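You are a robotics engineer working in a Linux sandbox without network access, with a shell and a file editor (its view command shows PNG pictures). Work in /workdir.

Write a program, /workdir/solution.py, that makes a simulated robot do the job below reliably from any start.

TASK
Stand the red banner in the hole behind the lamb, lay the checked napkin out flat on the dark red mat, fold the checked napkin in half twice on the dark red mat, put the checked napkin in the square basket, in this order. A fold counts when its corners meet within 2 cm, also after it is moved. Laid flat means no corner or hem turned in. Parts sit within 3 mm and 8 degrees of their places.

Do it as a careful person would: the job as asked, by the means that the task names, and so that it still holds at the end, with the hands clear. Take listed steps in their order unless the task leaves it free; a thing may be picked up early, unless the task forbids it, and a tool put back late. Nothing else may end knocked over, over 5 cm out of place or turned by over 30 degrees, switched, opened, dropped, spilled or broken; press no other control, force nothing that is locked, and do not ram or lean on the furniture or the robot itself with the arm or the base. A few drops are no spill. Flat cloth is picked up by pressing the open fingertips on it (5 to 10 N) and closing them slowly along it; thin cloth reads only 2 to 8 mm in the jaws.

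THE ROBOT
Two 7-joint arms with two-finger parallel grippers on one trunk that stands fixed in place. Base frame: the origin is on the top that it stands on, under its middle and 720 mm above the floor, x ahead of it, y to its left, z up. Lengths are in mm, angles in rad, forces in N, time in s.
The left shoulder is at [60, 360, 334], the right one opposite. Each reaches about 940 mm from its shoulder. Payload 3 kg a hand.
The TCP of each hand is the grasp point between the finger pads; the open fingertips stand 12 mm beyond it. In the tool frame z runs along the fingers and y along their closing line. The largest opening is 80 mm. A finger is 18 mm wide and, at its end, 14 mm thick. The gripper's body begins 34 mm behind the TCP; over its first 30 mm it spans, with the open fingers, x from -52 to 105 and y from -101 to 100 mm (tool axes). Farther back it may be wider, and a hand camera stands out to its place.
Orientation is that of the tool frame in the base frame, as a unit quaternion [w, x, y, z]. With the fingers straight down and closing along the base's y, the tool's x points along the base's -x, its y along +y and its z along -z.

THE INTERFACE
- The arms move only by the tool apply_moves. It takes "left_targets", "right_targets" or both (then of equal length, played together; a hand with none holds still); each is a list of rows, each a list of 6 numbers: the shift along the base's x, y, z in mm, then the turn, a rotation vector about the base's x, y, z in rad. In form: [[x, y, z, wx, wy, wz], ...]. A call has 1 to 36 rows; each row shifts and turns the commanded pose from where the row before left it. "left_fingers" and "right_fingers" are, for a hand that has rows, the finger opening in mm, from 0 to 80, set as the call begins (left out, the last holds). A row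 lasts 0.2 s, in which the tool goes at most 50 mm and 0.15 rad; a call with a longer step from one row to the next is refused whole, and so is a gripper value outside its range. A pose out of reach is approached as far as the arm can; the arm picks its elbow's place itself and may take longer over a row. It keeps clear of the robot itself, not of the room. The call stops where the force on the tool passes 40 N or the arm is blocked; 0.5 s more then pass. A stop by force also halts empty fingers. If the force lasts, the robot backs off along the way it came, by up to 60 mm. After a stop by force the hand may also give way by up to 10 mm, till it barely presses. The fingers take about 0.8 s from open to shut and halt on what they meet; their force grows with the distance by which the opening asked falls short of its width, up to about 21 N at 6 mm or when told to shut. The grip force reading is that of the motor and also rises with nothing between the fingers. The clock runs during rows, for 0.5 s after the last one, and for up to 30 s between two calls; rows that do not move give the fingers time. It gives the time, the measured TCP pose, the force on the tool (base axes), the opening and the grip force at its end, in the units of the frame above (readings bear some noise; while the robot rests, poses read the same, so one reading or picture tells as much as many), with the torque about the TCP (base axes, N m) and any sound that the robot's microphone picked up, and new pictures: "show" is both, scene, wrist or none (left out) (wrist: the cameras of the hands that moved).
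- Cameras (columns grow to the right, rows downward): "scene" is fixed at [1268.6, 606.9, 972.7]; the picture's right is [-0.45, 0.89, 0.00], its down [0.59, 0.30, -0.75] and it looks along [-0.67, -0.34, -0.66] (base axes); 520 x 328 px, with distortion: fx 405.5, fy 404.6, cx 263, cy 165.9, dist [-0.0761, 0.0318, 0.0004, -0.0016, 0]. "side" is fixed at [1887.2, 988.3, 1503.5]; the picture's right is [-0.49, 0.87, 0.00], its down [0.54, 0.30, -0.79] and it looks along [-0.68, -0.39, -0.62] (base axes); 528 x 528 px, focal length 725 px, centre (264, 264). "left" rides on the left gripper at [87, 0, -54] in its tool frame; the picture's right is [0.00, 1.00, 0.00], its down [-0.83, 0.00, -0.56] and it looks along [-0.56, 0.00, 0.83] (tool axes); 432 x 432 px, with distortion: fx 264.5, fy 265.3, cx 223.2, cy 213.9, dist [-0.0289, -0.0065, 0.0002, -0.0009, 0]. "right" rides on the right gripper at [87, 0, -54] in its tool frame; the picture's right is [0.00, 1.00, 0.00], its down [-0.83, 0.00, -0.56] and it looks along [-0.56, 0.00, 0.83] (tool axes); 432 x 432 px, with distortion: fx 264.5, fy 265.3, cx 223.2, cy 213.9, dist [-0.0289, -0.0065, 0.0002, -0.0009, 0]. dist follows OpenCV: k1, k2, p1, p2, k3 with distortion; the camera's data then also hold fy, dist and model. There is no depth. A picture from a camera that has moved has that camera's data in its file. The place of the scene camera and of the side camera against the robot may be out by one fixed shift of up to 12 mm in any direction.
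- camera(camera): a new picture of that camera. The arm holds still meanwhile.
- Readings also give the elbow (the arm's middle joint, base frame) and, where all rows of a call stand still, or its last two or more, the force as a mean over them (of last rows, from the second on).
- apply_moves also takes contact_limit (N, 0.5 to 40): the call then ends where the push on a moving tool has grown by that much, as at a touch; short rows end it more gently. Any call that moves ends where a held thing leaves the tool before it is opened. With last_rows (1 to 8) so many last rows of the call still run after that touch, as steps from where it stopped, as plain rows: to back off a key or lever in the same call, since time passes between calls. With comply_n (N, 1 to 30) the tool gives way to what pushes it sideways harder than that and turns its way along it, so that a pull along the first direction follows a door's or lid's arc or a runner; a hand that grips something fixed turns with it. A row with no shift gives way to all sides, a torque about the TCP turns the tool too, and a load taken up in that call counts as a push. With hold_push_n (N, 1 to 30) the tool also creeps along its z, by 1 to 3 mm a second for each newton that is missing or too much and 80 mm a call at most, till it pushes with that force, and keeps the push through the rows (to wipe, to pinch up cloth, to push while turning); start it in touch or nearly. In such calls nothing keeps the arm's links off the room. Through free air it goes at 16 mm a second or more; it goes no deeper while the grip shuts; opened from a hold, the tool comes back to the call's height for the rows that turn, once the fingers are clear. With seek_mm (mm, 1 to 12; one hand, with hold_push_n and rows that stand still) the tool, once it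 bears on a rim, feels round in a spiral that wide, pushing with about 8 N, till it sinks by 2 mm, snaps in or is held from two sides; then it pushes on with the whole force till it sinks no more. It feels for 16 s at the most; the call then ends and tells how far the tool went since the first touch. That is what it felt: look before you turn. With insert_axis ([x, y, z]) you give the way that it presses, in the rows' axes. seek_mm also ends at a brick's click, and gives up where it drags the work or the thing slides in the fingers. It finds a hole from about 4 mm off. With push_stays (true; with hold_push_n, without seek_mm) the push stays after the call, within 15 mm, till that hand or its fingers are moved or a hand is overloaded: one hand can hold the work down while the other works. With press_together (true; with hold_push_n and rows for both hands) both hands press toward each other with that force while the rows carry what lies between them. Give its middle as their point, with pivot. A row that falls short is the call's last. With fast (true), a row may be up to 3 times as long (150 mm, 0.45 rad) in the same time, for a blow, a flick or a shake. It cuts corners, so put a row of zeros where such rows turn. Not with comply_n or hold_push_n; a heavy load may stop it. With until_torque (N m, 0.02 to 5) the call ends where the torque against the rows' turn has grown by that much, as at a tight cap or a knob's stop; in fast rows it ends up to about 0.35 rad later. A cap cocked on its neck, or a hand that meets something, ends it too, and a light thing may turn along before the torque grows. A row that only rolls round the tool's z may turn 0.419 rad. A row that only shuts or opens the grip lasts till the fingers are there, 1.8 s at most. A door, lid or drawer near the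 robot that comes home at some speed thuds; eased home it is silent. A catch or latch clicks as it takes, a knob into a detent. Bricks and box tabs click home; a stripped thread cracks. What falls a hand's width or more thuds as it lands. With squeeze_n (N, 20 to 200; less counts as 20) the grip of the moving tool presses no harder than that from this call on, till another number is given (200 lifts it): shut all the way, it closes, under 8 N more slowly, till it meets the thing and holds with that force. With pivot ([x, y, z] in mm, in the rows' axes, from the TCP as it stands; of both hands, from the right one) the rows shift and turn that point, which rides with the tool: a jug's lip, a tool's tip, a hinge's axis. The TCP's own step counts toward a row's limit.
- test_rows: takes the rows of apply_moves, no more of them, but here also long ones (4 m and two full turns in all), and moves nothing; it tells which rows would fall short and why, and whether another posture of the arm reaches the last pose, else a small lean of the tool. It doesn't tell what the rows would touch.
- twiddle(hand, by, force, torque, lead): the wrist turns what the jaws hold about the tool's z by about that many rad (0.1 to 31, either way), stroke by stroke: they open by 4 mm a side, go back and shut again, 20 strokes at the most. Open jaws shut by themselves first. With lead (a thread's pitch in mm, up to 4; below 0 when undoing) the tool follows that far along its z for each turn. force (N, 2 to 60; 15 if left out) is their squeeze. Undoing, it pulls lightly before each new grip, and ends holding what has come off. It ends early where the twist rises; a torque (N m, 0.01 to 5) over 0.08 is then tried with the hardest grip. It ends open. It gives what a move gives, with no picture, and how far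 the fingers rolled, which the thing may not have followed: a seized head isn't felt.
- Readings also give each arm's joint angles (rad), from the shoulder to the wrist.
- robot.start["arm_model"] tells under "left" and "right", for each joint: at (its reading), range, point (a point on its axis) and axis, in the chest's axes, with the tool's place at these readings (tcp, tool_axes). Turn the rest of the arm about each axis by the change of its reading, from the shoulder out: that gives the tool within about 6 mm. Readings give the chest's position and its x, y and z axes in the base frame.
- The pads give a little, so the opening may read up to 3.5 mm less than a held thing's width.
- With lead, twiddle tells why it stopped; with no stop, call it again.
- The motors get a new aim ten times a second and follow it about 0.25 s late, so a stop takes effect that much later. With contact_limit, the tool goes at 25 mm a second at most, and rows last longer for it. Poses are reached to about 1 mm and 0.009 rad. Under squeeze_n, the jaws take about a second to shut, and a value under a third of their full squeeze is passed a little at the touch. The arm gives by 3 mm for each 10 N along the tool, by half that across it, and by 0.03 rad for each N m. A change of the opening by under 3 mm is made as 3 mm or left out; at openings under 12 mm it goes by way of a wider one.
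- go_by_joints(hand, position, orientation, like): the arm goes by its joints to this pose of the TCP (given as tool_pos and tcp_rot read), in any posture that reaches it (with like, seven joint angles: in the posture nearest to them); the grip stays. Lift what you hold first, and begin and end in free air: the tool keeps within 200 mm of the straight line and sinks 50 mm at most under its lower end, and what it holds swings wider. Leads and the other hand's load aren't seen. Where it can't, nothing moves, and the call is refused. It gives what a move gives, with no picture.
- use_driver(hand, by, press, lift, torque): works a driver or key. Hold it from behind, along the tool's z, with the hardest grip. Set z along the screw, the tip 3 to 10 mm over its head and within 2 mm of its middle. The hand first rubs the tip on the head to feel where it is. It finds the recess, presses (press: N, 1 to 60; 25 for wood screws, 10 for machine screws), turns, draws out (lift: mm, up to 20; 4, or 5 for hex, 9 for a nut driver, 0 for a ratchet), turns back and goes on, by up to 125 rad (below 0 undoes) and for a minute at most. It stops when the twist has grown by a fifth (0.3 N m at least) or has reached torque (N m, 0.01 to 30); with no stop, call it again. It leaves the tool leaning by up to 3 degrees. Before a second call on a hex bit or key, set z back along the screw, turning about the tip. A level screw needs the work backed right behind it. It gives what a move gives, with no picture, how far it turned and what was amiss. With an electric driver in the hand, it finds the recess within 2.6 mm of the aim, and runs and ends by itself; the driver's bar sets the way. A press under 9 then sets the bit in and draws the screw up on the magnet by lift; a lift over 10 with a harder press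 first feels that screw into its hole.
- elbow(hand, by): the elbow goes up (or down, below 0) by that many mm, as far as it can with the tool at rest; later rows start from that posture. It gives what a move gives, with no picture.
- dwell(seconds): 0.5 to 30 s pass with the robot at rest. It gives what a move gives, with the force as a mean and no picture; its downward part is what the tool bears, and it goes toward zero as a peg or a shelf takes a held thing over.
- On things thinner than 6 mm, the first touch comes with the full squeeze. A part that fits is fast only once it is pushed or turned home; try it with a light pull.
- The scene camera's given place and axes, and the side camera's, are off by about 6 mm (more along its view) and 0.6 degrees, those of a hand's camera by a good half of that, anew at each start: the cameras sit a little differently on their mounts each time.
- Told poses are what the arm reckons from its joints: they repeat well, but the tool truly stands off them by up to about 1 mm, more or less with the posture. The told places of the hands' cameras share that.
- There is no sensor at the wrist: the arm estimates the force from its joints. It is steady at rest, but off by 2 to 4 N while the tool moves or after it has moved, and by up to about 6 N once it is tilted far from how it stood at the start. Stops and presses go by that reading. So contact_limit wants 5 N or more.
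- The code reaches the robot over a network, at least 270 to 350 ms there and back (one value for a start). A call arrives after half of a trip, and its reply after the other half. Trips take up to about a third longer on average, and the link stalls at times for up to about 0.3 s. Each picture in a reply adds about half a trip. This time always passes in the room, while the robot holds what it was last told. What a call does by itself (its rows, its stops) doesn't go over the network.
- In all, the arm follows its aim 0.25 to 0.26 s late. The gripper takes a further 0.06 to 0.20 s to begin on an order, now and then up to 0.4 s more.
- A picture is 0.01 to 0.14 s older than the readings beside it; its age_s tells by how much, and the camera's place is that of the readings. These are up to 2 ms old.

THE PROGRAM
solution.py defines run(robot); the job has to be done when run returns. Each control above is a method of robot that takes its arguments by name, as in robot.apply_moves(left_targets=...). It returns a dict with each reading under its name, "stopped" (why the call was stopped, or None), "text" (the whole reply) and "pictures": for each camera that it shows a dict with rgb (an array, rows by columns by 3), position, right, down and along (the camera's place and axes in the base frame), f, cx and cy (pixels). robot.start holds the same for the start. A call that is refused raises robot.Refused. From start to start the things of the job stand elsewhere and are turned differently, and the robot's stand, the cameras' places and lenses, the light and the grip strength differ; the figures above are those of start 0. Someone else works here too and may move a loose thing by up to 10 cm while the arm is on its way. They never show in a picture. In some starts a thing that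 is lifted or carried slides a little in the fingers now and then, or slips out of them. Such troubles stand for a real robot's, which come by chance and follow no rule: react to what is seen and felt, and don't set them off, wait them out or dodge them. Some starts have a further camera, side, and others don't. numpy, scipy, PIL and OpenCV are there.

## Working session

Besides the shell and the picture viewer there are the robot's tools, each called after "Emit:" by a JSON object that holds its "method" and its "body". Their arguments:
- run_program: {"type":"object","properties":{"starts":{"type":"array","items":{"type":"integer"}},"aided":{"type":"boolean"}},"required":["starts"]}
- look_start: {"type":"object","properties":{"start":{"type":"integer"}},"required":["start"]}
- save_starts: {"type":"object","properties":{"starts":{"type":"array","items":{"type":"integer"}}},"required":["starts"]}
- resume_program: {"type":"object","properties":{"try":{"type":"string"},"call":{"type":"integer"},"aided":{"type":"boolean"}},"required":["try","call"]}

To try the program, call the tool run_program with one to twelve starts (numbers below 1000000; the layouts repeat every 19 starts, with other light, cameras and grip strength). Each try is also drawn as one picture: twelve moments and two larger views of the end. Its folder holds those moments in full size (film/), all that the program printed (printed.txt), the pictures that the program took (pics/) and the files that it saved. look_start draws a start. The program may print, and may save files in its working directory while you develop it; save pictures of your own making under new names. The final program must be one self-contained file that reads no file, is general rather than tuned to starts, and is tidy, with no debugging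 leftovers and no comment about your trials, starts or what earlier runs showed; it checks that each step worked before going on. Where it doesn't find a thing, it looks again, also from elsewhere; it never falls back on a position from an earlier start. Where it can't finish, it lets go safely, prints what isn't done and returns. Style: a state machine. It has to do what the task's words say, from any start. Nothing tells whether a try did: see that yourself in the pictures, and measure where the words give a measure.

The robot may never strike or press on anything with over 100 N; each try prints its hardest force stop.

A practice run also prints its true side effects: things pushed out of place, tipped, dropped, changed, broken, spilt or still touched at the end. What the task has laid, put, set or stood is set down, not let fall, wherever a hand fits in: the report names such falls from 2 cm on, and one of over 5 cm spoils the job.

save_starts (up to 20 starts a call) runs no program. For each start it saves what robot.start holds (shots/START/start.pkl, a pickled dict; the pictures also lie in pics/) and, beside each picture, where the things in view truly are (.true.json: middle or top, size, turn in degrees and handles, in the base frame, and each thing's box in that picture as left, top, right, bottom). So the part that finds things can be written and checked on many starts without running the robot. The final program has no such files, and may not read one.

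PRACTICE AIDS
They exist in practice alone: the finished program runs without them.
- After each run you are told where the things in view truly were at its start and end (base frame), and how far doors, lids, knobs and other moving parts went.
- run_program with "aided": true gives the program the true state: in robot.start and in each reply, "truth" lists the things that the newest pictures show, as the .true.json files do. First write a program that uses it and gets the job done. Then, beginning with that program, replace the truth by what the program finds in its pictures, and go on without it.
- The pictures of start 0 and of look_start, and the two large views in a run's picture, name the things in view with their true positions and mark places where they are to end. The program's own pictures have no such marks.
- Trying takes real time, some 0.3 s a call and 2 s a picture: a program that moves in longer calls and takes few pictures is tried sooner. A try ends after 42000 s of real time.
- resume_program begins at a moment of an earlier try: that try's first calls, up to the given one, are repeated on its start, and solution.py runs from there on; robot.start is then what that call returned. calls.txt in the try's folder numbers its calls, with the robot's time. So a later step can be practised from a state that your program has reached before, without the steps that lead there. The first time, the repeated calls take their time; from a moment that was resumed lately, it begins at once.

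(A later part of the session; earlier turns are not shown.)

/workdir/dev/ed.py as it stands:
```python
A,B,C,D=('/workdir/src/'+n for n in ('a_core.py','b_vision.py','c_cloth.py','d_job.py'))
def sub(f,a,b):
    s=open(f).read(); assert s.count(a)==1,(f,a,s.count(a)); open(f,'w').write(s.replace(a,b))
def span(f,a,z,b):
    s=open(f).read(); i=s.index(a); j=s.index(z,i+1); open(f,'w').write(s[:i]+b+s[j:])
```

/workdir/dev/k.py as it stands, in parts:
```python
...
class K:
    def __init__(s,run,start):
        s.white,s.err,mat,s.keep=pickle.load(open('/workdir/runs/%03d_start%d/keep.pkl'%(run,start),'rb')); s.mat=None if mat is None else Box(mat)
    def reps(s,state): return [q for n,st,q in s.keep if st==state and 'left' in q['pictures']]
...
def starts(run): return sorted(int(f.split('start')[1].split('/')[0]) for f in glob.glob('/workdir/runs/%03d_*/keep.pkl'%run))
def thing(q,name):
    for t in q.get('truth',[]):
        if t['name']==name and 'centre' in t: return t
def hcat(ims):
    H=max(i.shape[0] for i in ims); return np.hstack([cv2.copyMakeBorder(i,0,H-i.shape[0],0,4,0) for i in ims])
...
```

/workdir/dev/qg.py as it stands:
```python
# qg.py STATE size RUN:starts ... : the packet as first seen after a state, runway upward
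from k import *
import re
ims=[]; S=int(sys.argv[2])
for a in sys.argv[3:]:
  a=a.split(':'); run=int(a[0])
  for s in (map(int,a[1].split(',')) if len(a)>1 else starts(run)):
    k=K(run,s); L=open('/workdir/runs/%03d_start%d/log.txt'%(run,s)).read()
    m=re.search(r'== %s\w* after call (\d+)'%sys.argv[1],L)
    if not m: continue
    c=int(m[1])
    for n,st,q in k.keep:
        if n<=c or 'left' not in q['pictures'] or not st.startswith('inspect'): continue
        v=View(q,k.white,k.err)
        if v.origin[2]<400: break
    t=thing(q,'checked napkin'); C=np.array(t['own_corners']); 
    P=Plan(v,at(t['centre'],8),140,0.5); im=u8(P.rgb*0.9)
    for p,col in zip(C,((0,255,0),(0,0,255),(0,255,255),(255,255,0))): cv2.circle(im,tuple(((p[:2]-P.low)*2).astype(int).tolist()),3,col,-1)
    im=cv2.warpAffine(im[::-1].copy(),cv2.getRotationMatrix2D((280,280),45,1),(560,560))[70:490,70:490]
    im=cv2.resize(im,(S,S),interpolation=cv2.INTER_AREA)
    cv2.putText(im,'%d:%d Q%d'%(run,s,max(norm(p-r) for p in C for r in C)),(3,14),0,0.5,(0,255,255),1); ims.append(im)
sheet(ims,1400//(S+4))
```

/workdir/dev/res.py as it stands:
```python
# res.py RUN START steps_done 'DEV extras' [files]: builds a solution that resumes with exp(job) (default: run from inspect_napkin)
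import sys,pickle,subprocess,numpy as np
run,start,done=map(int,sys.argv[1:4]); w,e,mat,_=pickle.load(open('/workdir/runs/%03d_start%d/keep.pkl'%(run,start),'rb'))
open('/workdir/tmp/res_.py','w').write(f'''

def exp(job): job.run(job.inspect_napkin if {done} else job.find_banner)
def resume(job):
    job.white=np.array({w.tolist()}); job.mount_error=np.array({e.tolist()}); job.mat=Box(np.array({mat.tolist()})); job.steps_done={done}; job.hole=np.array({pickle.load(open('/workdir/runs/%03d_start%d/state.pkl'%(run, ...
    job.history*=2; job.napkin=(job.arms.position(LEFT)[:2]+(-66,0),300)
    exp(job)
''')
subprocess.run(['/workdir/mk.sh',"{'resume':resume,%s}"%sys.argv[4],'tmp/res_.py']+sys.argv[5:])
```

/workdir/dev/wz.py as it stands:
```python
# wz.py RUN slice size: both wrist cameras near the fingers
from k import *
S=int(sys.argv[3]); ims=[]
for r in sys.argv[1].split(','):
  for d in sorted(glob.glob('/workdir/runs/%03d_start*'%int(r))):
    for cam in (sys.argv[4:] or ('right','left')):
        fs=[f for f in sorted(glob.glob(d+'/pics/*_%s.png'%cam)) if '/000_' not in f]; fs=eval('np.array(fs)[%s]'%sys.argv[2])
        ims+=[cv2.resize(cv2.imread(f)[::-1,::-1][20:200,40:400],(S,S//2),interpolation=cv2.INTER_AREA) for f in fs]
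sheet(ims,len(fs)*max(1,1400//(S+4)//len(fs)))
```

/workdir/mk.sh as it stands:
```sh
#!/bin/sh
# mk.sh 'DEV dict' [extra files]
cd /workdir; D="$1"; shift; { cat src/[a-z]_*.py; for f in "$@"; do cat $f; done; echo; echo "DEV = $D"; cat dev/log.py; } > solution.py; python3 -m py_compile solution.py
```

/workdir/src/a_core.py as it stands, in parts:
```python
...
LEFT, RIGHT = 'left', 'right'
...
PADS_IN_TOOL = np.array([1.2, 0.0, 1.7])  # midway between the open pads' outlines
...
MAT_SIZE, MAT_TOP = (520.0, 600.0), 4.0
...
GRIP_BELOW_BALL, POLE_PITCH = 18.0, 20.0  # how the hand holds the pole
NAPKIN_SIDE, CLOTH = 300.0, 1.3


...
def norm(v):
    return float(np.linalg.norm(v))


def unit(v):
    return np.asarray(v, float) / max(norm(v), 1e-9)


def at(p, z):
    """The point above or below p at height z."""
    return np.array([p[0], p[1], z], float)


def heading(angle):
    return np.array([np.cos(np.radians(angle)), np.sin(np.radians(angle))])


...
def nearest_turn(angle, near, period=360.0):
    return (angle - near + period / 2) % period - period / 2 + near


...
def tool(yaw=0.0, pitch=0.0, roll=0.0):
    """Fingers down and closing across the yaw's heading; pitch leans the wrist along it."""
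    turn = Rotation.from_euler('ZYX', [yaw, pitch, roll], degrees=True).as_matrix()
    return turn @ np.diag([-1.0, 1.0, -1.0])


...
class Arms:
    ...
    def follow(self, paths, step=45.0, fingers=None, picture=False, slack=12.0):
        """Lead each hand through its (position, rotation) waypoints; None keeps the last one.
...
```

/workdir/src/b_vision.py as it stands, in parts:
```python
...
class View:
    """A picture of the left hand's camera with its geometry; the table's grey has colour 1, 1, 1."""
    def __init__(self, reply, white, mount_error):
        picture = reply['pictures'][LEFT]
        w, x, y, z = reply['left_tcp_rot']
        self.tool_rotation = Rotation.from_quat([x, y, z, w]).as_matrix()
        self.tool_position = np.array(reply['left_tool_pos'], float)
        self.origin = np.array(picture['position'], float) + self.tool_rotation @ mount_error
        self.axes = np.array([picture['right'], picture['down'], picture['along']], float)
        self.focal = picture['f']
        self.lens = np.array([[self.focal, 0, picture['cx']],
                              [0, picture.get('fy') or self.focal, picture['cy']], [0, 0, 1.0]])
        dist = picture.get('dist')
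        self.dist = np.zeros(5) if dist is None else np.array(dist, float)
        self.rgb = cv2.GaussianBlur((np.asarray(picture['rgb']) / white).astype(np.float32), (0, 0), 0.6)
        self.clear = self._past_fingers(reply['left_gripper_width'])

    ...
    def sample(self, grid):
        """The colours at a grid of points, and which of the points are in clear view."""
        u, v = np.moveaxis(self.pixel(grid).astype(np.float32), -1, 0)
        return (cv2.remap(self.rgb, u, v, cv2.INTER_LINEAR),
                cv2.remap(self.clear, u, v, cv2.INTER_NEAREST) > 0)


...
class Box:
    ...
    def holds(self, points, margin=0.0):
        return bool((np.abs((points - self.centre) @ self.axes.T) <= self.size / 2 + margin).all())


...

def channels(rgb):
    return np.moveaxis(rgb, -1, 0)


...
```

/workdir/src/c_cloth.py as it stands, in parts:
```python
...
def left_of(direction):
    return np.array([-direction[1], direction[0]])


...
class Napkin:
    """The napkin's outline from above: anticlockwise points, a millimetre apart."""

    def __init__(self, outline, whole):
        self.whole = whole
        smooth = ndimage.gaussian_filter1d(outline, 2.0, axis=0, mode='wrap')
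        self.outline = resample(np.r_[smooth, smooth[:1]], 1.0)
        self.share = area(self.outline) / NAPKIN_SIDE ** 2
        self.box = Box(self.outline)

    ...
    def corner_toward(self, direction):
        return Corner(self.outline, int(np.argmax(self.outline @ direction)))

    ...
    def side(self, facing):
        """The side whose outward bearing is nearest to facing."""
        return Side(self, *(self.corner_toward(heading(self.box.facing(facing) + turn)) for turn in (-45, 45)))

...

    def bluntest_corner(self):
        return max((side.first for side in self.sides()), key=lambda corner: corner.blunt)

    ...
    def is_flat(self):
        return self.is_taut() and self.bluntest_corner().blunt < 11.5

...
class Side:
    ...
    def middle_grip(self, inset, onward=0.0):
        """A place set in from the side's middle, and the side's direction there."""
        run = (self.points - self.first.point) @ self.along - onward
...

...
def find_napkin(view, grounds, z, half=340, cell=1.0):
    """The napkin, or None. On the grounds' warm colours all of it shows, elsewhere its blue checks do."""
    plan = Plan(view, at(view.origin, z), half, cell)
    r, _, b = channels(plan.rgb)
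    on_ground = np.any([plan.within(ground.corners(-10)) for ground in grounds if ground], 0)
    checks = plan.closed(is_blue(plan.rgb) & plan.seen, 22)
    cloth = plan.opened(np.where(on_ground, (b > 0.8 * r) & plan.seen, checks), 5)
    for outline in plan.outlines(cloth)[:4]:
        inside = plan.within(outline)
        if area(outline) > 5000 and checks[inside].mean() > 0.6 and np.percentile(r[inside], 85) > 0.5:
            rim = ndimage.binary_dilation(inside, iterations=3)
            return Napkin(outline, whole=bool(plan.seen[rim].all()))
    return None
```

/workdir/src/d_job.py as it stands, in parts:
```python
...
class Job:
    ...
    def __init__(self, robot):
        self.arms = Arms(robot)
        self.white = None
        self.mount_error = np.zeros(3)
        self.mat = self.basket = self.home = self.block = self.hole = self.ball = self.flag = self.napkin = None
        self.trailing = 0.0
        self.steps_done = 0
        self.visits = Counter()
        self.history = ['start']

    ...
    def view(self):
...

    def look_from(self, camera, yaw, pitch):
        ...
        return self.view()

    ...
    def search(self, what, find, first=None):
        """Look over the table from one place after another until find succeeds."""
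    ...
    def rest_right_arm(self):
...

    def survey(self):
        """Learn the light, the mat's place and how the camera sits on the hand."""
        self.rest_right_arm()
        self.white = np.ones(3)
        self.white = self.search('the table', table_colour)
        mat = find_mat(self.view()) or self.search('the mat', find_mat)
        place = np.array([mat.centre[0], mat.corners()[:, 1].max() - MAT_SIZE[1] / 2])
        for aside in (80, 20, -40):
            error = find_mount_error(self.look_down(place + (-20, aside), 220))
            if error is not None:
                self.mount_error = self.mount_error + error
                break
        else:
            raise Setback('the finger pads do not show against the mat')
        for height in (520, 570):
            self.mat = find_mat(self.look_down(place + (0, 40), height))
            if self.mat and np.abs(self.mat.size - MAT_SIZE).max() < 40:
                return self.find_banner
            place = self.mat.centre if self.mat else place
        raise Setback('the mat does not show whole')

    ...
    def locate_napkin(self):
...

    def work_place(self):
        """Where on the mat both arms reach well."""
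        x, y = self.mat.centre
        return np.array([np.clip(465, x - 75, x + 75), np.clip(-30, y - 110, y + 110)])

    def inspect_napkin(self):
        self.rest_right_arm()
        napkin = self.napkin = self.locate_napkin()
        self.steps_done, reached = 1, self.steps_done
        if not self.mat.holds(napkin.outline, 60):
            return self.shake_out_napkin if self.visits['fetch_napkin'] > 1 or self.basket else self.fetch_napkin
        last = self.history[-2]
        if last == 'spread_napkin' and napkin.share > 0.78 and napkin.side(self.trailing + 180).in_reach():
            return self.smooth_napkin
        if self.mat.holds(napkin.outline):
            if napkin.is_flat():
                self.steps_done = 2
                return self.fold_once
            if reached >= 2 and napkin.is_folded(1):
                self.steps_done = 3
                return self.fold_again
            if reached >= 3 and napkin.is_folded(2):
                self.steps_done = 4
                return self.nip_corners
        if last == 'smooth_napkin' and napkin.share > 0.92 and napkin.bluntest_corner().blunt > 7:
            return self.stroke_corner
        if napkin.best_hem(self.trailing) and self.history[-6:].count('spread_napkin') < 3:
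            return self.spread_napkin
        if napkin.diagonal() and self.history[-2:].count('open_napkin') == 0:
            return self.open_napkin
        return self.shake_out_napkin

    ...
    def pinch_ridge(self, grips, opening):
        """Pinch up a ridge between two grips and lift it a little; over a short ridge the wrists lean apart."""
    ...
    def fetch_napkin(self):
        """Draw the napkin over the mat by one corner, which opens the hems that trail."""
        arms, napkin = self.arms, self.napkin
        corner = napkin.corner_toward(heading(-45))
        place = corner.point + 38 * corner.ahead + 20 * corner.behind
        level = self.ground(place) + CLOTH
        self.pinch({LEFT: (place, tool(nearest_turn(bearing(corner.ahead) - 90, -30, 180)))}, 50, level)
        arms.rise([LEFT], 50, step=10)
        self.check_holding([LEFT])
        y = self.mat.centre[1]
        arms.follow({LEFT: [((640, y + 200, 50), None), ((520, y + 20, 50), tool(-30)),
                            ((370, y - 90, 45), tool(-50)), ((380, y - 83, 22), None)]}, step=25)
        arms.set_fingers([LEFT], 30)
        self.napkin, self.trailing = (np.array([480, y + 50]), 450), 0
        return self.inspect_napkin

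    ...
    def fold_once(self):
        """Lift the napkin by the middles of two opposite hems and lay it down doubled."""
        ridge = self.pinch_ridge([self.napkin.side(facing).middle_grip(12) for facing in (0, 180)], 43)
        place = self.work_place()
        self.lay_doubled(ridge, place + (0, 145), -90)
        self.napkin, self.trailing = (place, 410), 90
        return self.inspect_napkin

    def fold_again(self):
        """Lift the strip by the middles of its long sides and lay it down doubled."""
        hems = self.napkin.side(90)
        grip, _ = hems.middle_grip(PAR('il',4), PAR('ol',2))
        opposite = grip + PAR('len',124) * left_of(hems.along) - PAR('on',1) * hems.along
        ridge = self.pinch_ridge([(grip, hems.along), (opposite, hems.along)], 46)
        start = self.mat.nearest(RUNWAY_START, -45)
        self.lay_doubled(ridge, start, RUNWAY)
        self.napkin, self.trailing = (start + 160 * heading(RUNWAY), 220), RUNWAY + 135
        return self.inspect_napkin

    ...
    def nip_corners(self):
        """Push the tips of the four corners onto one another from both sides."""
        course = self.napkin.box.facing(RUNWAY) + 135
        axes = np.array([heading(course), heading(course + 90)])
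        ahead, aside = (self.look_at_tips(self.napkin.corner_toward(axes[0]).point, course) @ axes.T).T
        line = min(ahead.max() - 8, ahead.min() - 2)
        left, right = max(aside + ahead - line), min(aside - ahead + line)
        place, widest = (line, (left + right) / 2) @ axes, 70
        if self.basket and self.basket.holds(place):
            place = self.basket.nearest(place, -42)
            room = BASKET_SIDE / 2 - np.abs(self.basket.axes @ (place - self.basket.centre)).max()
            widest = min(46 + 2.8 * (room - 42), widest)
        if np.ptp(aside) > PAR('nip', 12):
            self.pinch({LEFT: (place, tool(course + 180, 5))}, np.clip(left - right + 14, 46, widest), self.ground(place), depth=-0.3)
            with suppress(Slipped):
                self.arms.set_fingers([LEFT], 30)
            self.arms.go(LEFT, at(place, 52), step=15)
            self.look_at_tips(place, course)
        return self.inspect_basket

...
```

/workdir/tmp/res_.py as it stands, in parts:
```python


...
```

View /workdir/tmp/m.png

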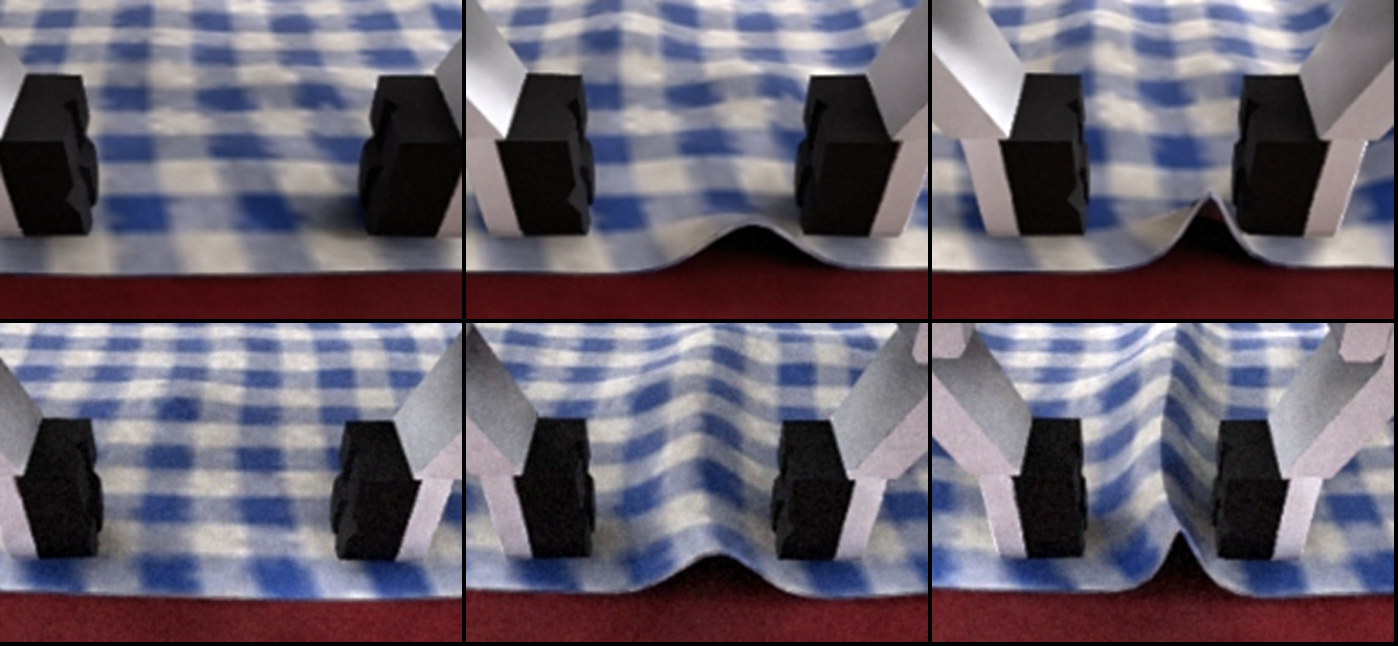

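```bash
cd /workdir/dev; sed -n '/^def find_mount_error/,/^def find_[a-l,n-z]/p' ../src/b_vision.py; cat > bias2.py <<'E'
from k import *
import re
out=[];B=[]
for d in sorted(glob.glob('/workdir/runs/*_start*')):
    n=int(d.split('/')[-1][:3]); s=int(d.split('start')[1])
    if n not in map(int,sys.argv[1:]): continue
    L=open(d+'/log.txt').read(); m=re.search(r'== fold_once after call (\d+)',L)
    if not m: continue
    k=K(n,s); c=int(m[1]); b=L[m.end():]
    q=[q for nn,st,q in k.keep if nn<=c][-1]; v=View(q,k.white,k.err); N=find_napkin(v,[k.mat],5.3)
    C=np.array(thing(q,'checked napkin')['own_corners']); P=np.array([N.corner_toward(heading(a)).point for a in (45,135,225,315)])
    e=(P-C[:,:2])[C[:,2]<7]; h=re.search(r'3-0 (\S+) 2-1 (\S+)',b); c=eval(h[1]) if h else (-7,-7); bad=abs(c[0]+7)+abs(c[1]+7)>8
    out.append('%s%d %+.1f,%+.1f'%('*' if bad else '',s,*e.mean(0))); B.append(e.mean(0))
print(' | '.join(out)); print(np.mean(B,0),np.std(B,0))
E
python3 bias2.py 106 112 130 136 137
```

```text
def find_mount_error(view):
    """How far the camera sits from its told place, from the open black pads seen against the mat."""
    r, g, _ = channels(view.rgb)
    redness = r - g
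    dark = (redness < 0.5 * np.median(redness[view.clear > 0])) & (g < 0.42)
    dark[:int(view.lens[1, 2]) + 40] = False
    pads = patches(ndimage.binary_opening(dark, np.ones((5, 5))), 1200)
    if len(pads) != 2:
        return None
    first, second = view.ray(sorted((p.mean(0) for p in pads), key=lambda p: p[0])) @ view.tool_rotation
    far = np.linalg.lstsq(np.c_[-first, second], [0, PADS_APART, 0], rcond=None)[0]
    camera = (view.origin - view.tool_position) @ view.tool_rotation
    error = PADS_IN_TOOL - camera - (first * far[0] + second * far[1]) / 2
    return error if norm(error) < 18 else None


def find_mat(view):
    """The box round as much of the mat as the view shows, or None."""
    plan = Plan(view, at(view.origin, MAT_TOP), 480, 2)
    outlines = plan.outlines(plan.opened(is_red(plan.rgb) & plan.seen, 24))
    if not outlines or area(outlines[0]) < 22000:
        return None
    return Box(outlines[0])


def find_basket(view):
196 +1.8,+0.0 | 197 -1.6,-1.1 | 198 +1.0,+0.1 | 199 -1.8,-1.7 | 200 -2.6,-2.3 | 201 +3.4,+0.9 | 202 -1.9,-0.3 | *203 -1.4,-2.0 | 204 -0.8,+1.0 | 205 +0.5,-0.8 | 206 +0.7,-0.1 | 207 -0.3,-2.8 | 208 -0.7,-1.1 | *209 +2.4,+0.2 | *210 -2.2,-1.3 | 211 -0.0,-2.1 | *212 +2.6,+0.1 | 213 -0.8,-2.1 | 214 +0.6,-2.2 | 215 +1.2,-0.5 | 222 -1.0,-1.5 | 223 -1.6,-0.3 | *224 -0.8,+5.2 | 225 +1.2,-1.8 | 226 +0.4,-2.6 | 227 -5.2,-0.7 | 228 -1.2,-1.9 | 229 -3.0,+1.1 | 236 -0.5,-0.4 | 237 -3.3,-4.4 | 238 -0.1,-0.3 | 239 +1.1,-1.2 | 240 -1.1,-2.1 | 241 -0.6,-1.0 | 242 +0.3,-0.8 | 243 +0.0,-1.9 | 244 -2.3,+0.6 | 245 -0.5,+0.5 | 246 -2.9,-0.1 | 247 +0.8,+0.3 | *248 +4.0,-4.1 | 249 -2.2,-1.9 | 250 -1.9,-0.3
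[-0.5 -0.9] [1.8 1.6]
```

```bash
cd /workdir; cat > dev/x40.py <<'E'

def exp(self):
    self.rest_right_arm(); self.napkin = find_napkin(self.view(), [self.mat], MAT_TOP + CLOTH) if LEFT in self.arms.reply['pictures'] else self.locate_napkin()
    self.run(self.fold_again)
E
python3 dev/res.py 130 222 3 "'ol':8,'on':-2,'pics':['fold_again'],'stop':{'nip_corners':1}" dev/x40.py
```

```text
(no output)
```

Emit:
{"method": "resume_program", "body": {"try": "130_start222", "call": 70, "aided": true}}

```text
start 222: the program ran to its end; ended at 276 s after 15 calls; force stops 0; side effects: none; picture: runs/147_start222/film.png
truly, at the start (base frame, mm): plaster lamb middle [285.0, 226.0, 40.0], turned -171.0 degrees; easter banner middle [445.0, 206.0, 73.0], turned -69.0 degrees; checked napkin middle [599.0, 322.0, 11.0], its own corners [[504.0, 440.0, 1.0], [507.0, 224.0, 1.0], [690.0, 192.0, 1.0], [683.0, 427.0, 1.0]], 48% lying open; dark red mat top [447.0, -157.0, 4.0], turned -90.0 degrees; square basket top [361.0, 413.0, 5.0], turned -90.0 degrees; square basket middle [361.0, 413.0, 15.0], turned -90.0 degrees; dark red mat middle [447.0, -157.0, 2.0], turned -90.0 degrees; white egg middle [546.0, 742.0, 71.0], turned 0.0 degrees; banner block middle [435.0, 232.0, 12.0], turned -69.0 degrees; white egg middle [494.0, 794.0, 71.0], turned 0.0 degrees
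truly, at the end (base frame, mm): plaster lamb middle [286.0, 226.0, 40.0], turned -171.0 degrees; easter banner middle [355.0, 222.0, 71.0], turned -24.0 degrees; checked napkin middle [451.0, -126.0, 10.0], its own corners [[344.0, -121.0, 5.0], [360.0, -108.0, 5.0], [353.0, -136.0, 7.0], [352.0, -129.0, 6.0]], 27% lying open; dark red mat top [447.0, -157.0, 4.0], turned -90.0 degrees; square basket top [361.0, 413.0, 5.0], turned -90.0 degrees; dark red mat middle [447.0, -157.0, 2.0], turned -90.0 degrees; small t-shirt middle [369.0, -584.0, 52.0], its own corners (two of the hem, then the upper outer ends) [[479.0, -559.0, 55.0], [476.0, -634.0, 49.0], [397.0, -651.0, 51.0], [400.0, -521.0, 52.0]], the middle of its top edge [480.0, -582.0, 51.0], 29% lying open; folded t-shirt middle [376.0, -582.0, 31.0], turned -89.0 degrees; folded t-shirt middle [387.0, -589.0, 10.0], turned -91.0 degrees; banner block middle [436.0, 232.0, 12.0], turned -69.0 degrees
fold Ur [0.27/29(0,-11,1)(-4,-17,2)(21,-2,0)] t=276 real 141
```

```bash
cd /workdir/dev; python3 wz.py 147 '[2,3,4]' 340; cp ../tmp/m.png ../tmp/m1.png; python3 qg.py fold_again 340 147; python3 - <<'E'
import os; os.environ['keep']='1'
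from k import *
cv2.imwrite('/workdir/tmp/m.png',hcat([cv2.imread('/workdir/tmp/m1.png'),cv2.imread('/workdir/tmp/m.png')]))
E
```

```text
(no output)
```

View /workdir/tmp/m.png

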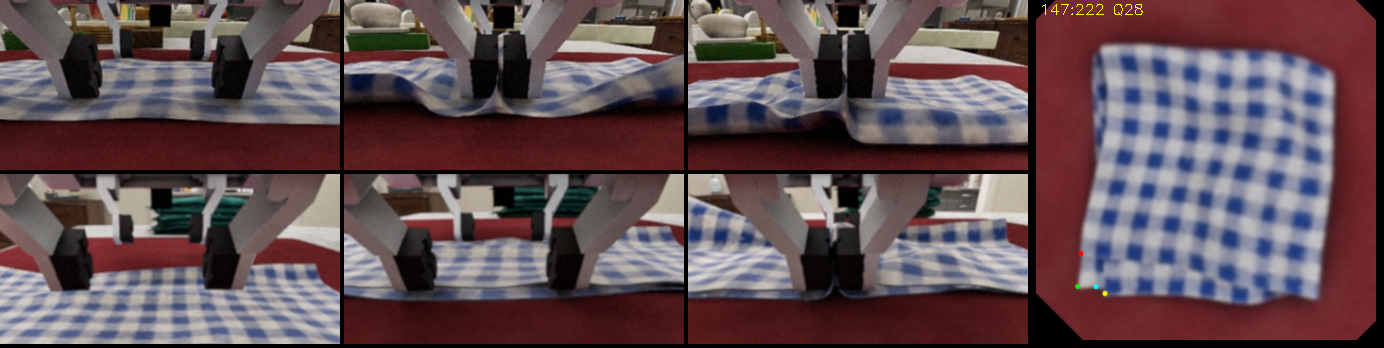

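```bash
cd /workdir/dev; cat > e35.py <<'E'
from ed import *
sub(A,"NAPKIN_SIDE, CLOTH = 300.0, 1.3","NAPKIN_SIDE, CLOTH = 300.0, 1.3\nCHECKS = 20.0                             # a blue and a white stripe")
sub(B,"""        self.origin = np.array(picture['position'], float) + self.tool_rotation @ mount_error
        self.axes = np.array([picture['right'], picture['down'], picture['along']], float)
""","""        self.pads = self.tool_position + self.tool_rotation @ PADS_IN_TOOL
        shift, tilt = mount_error @ self.tool_rotation.T
        tilt = Rotation.from_rotvec(tilt)
        self.origin = self.pads + tilt.apply(picture['position'] + shift - self.pads)
        self.axes = tilt.apply([picture['right'], picture['down'], picture['along']])
""")
sub(B,"""def find_mat(view):""",'''def find_mount_tilt(view, seen, true):
    """The camera's turn about the finger pads, in tool axes, that takes a point as seen to its true place."""
    return np.cross(unit(seen - view.pads), unit(true - view.pads)) @ view.tool_rotation


def find_mat(view):''')
sub(C,"""    def __init__(self, outline, whole):
        self.whole = whole
""","""    def __init__(self, view, outline, whole):
        self.view, self.whole = view, whole
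""")
sub(C,"return Napkin(outline, whole","return Napkin(view, outline, whole")
sub(C,"""    def bluntest_corner(self):""",'''    def white_stripe(self, point, along):
        """How far along from a point the middle of the nearest white stripe lies."""
        run, across = np.meshgrid(np.arange(-2 * CHECKS, 2 * CHECKS), np.arange(-6, CHECKS - 6))
        places = point + np.dstack([run, across]) @ [along, left_of(along)]
        light = self.view.sample(np.dstack([places, np.full_like(run, MAT_TOP + CLOTH)]))[0][..., 0].mean(0)
        wave = (light - light.mean()) * np.hanning(len(light)) @ np.exp(2j * np.pi * run[0] / CHECKS)
        return np.angle(wave) * CHECKS / (2 * np.pi)

    def halving_grips(self):
        """Grips at the middles of two opposite hems, both on the same edge of the same stripe."""
        (first, forth), (second, back) = grips = [self.side(facing).middle_grip(12) for facing in (0, 180)]
        stripes = np.array([self.white_stripe(*grip) for grip in grips])
        shifts = min((nearest_turn(stripes + (edge, -edge), 0, CHECKS) for edge in (-CHECKS / 4, CHECKS / 4)), key=norm)
        PAR('%.0f,%.0f=' % tuple(shifts), 0)
        return [(first + shifts[0] * forth, forth), (second + shifts[1] * back, back)]

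    def bluntest_corner(self):''')
sub(D,"self.mount_error = np.zeros(3)","self.mount_error = np.zeros((2, 3))   # the camera's shift and tilt on the hand")
sub(D,"self.mount_error = self.mount_error + error","self.mount_error[0] += error")
sub(D,"""        ridge = self.pinch_ridge([self.napkin.side(facing).middle_grip(12) for facing in (0, 180)], 43)""","""        ridge = self.pinch_ridge(self.napkin.halving_grips(), PAR('w1', 44))""")
sub(D,"""        self.steps_done, reached = 1, self.steps_done
""","""        if self.mat.holds(napkin.outline) and not self.mount_error[1].any():
            self.level_camera()
            napkin = self.napkin = self.locate_napkin()
        self.steps_done, reached = 1, self.steps_done
""")
sub(D,"""    def work_place(self):""",'''    def level_camera(self):
        """Look at the napkin again with the hand turned half round; it truly lies midway between the two sights."""
        first = self.napkin
        second = find_napkin(self.look_from(first.view.origin, -180, 18), [self.mat], MAT_TOP + CLOTH)
        if second and second.whole and norm(second.box.centre - first.box.centre) < 20:
            seen, reverse = (at(centroid(napkin.outline), MAT_TOP) for napkin in (first, second))
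            self.mount_error[1] = find_mount_tilt(first.view, seen, (seen + reverse) / 2)

    def work_place(self):''')
sub(B,"""def channels(rgb):""","""def centroid(outline):
    moments = cv2.moments(outline.astype(np.float32))
    return np.array([moments['m10'], moments['m01']]) / moments['m00']


def channels(rgb):""")
sub(D,"PAR('ol',2))","PAR('ol',1))")
sub(D,"PAR('on',1) *","PAR('on',-3) *")
sub(D,"PAR('nip', 12)","PAR('nip', -1)")
sub(D,"""        arms.follow({LEFT: [((640, y + 200, 50), None), ((520, y + 20, 50), tool(-30)),
                            ((370, y - 90, 45), tool(-50)), ((380, y - 83, 22), None)]}, step=25)""","""        z = PAR('fz', 50)
        arms.follow({LEFT: [((PAR('fx', 640), y + 200 + PAR('fy', 0), z), None), ((520, y + 20, (z + 50) / 2), tool(-30)),
                            ((370, y - 90, 45), tool(-50)), ((380, y - 83, 22), None)]}, step=25)""")
sub(D,"""        if self.mat.holds(napkin.outline):
            if napkin.is_flat():""","""        if last == 'smooth_napkin' and napkin.share > 0.92 and napkin.bluntest_corner().blunt > 7:
            return self.stroke_corner
        if self.mat.holds(napkin.outline):
            if napkin.is_flat():""")
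sub(D,"""        if last == 'smooth_napkin' and napkin.share > 0.92 and napkin.bluntest_corner().blunt > 7:
            return self.stroke_corner
        if napkin.best_hem""","""        if napkin.best_hem""")
sub('/workdir/dev/k.py',"s.mat=None if","s.err=s.err if s.err.ndim>1 else np.array([s.err,np.zeros(3)]); s.mat=None if")
sub('/workdir/dev/res.py',"open('/workdir/tmp/res_.py'","e=e if e.ndim>1 else np.array([e,np.zeros(3)])\nopen('/workdir/tmp/res_.py'")
E
PYTHONPATH=. python3 e35.py; python3 - <<'E'
from k import *
import re
def PAR(a,b): print(a,end=' ')
import k as kk; kk.PAR=PAR
for n in (130,137):
  for s in starts(n):
    L=open('/workdir/runs/%d_start%d/log.txt'%(n,s)).read(); c=int(re.search(r'== fold_once after call (\d+)',L)[1]); k=K(n,s)
    q=[q for nn,st,q in k.keep if nn<=c][-1]; N=find_napkin(View(q,k.white,k.err),[k.mat],5.3); N.halving_grips(); print('b%.0f z%d |'%(N.bluntest_corner().blunt,max(c[2] for c in thing(q,'checked napkin')['own_corners'])),end=' ')
E
cd ..; ./mk.sh "{'stop':{'shake_out_napkin':1,'open_napkin':1,'spread_napkin':3,'draw_into_basket':3},'first':251,'R':[{'fz':140,'fx':700,'fy':60},{'fz':100,'fx':670,'fy':60}]}"
```

```text
-4,-1= b5 z7 | -3,-1= b4 z5 | -4,0= b5 z5 | -4,-2= b7 z5 | -3,-2= b5 z5 | -4,-1= b4 z13 | -4,-0= b4 z15 | -3,-1= b3 z13 | -3,-2= b4 z5 | -3,-1= b5 z5 | -4,-1= b9 z26 | -4,-2= b5 z5 | -3,-2= b4 z5 | -5,1= b5 z18 | -5,-1= b7 z19 | -4,-2= b5 z5 | -4,-2= b3 z5 | 
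```

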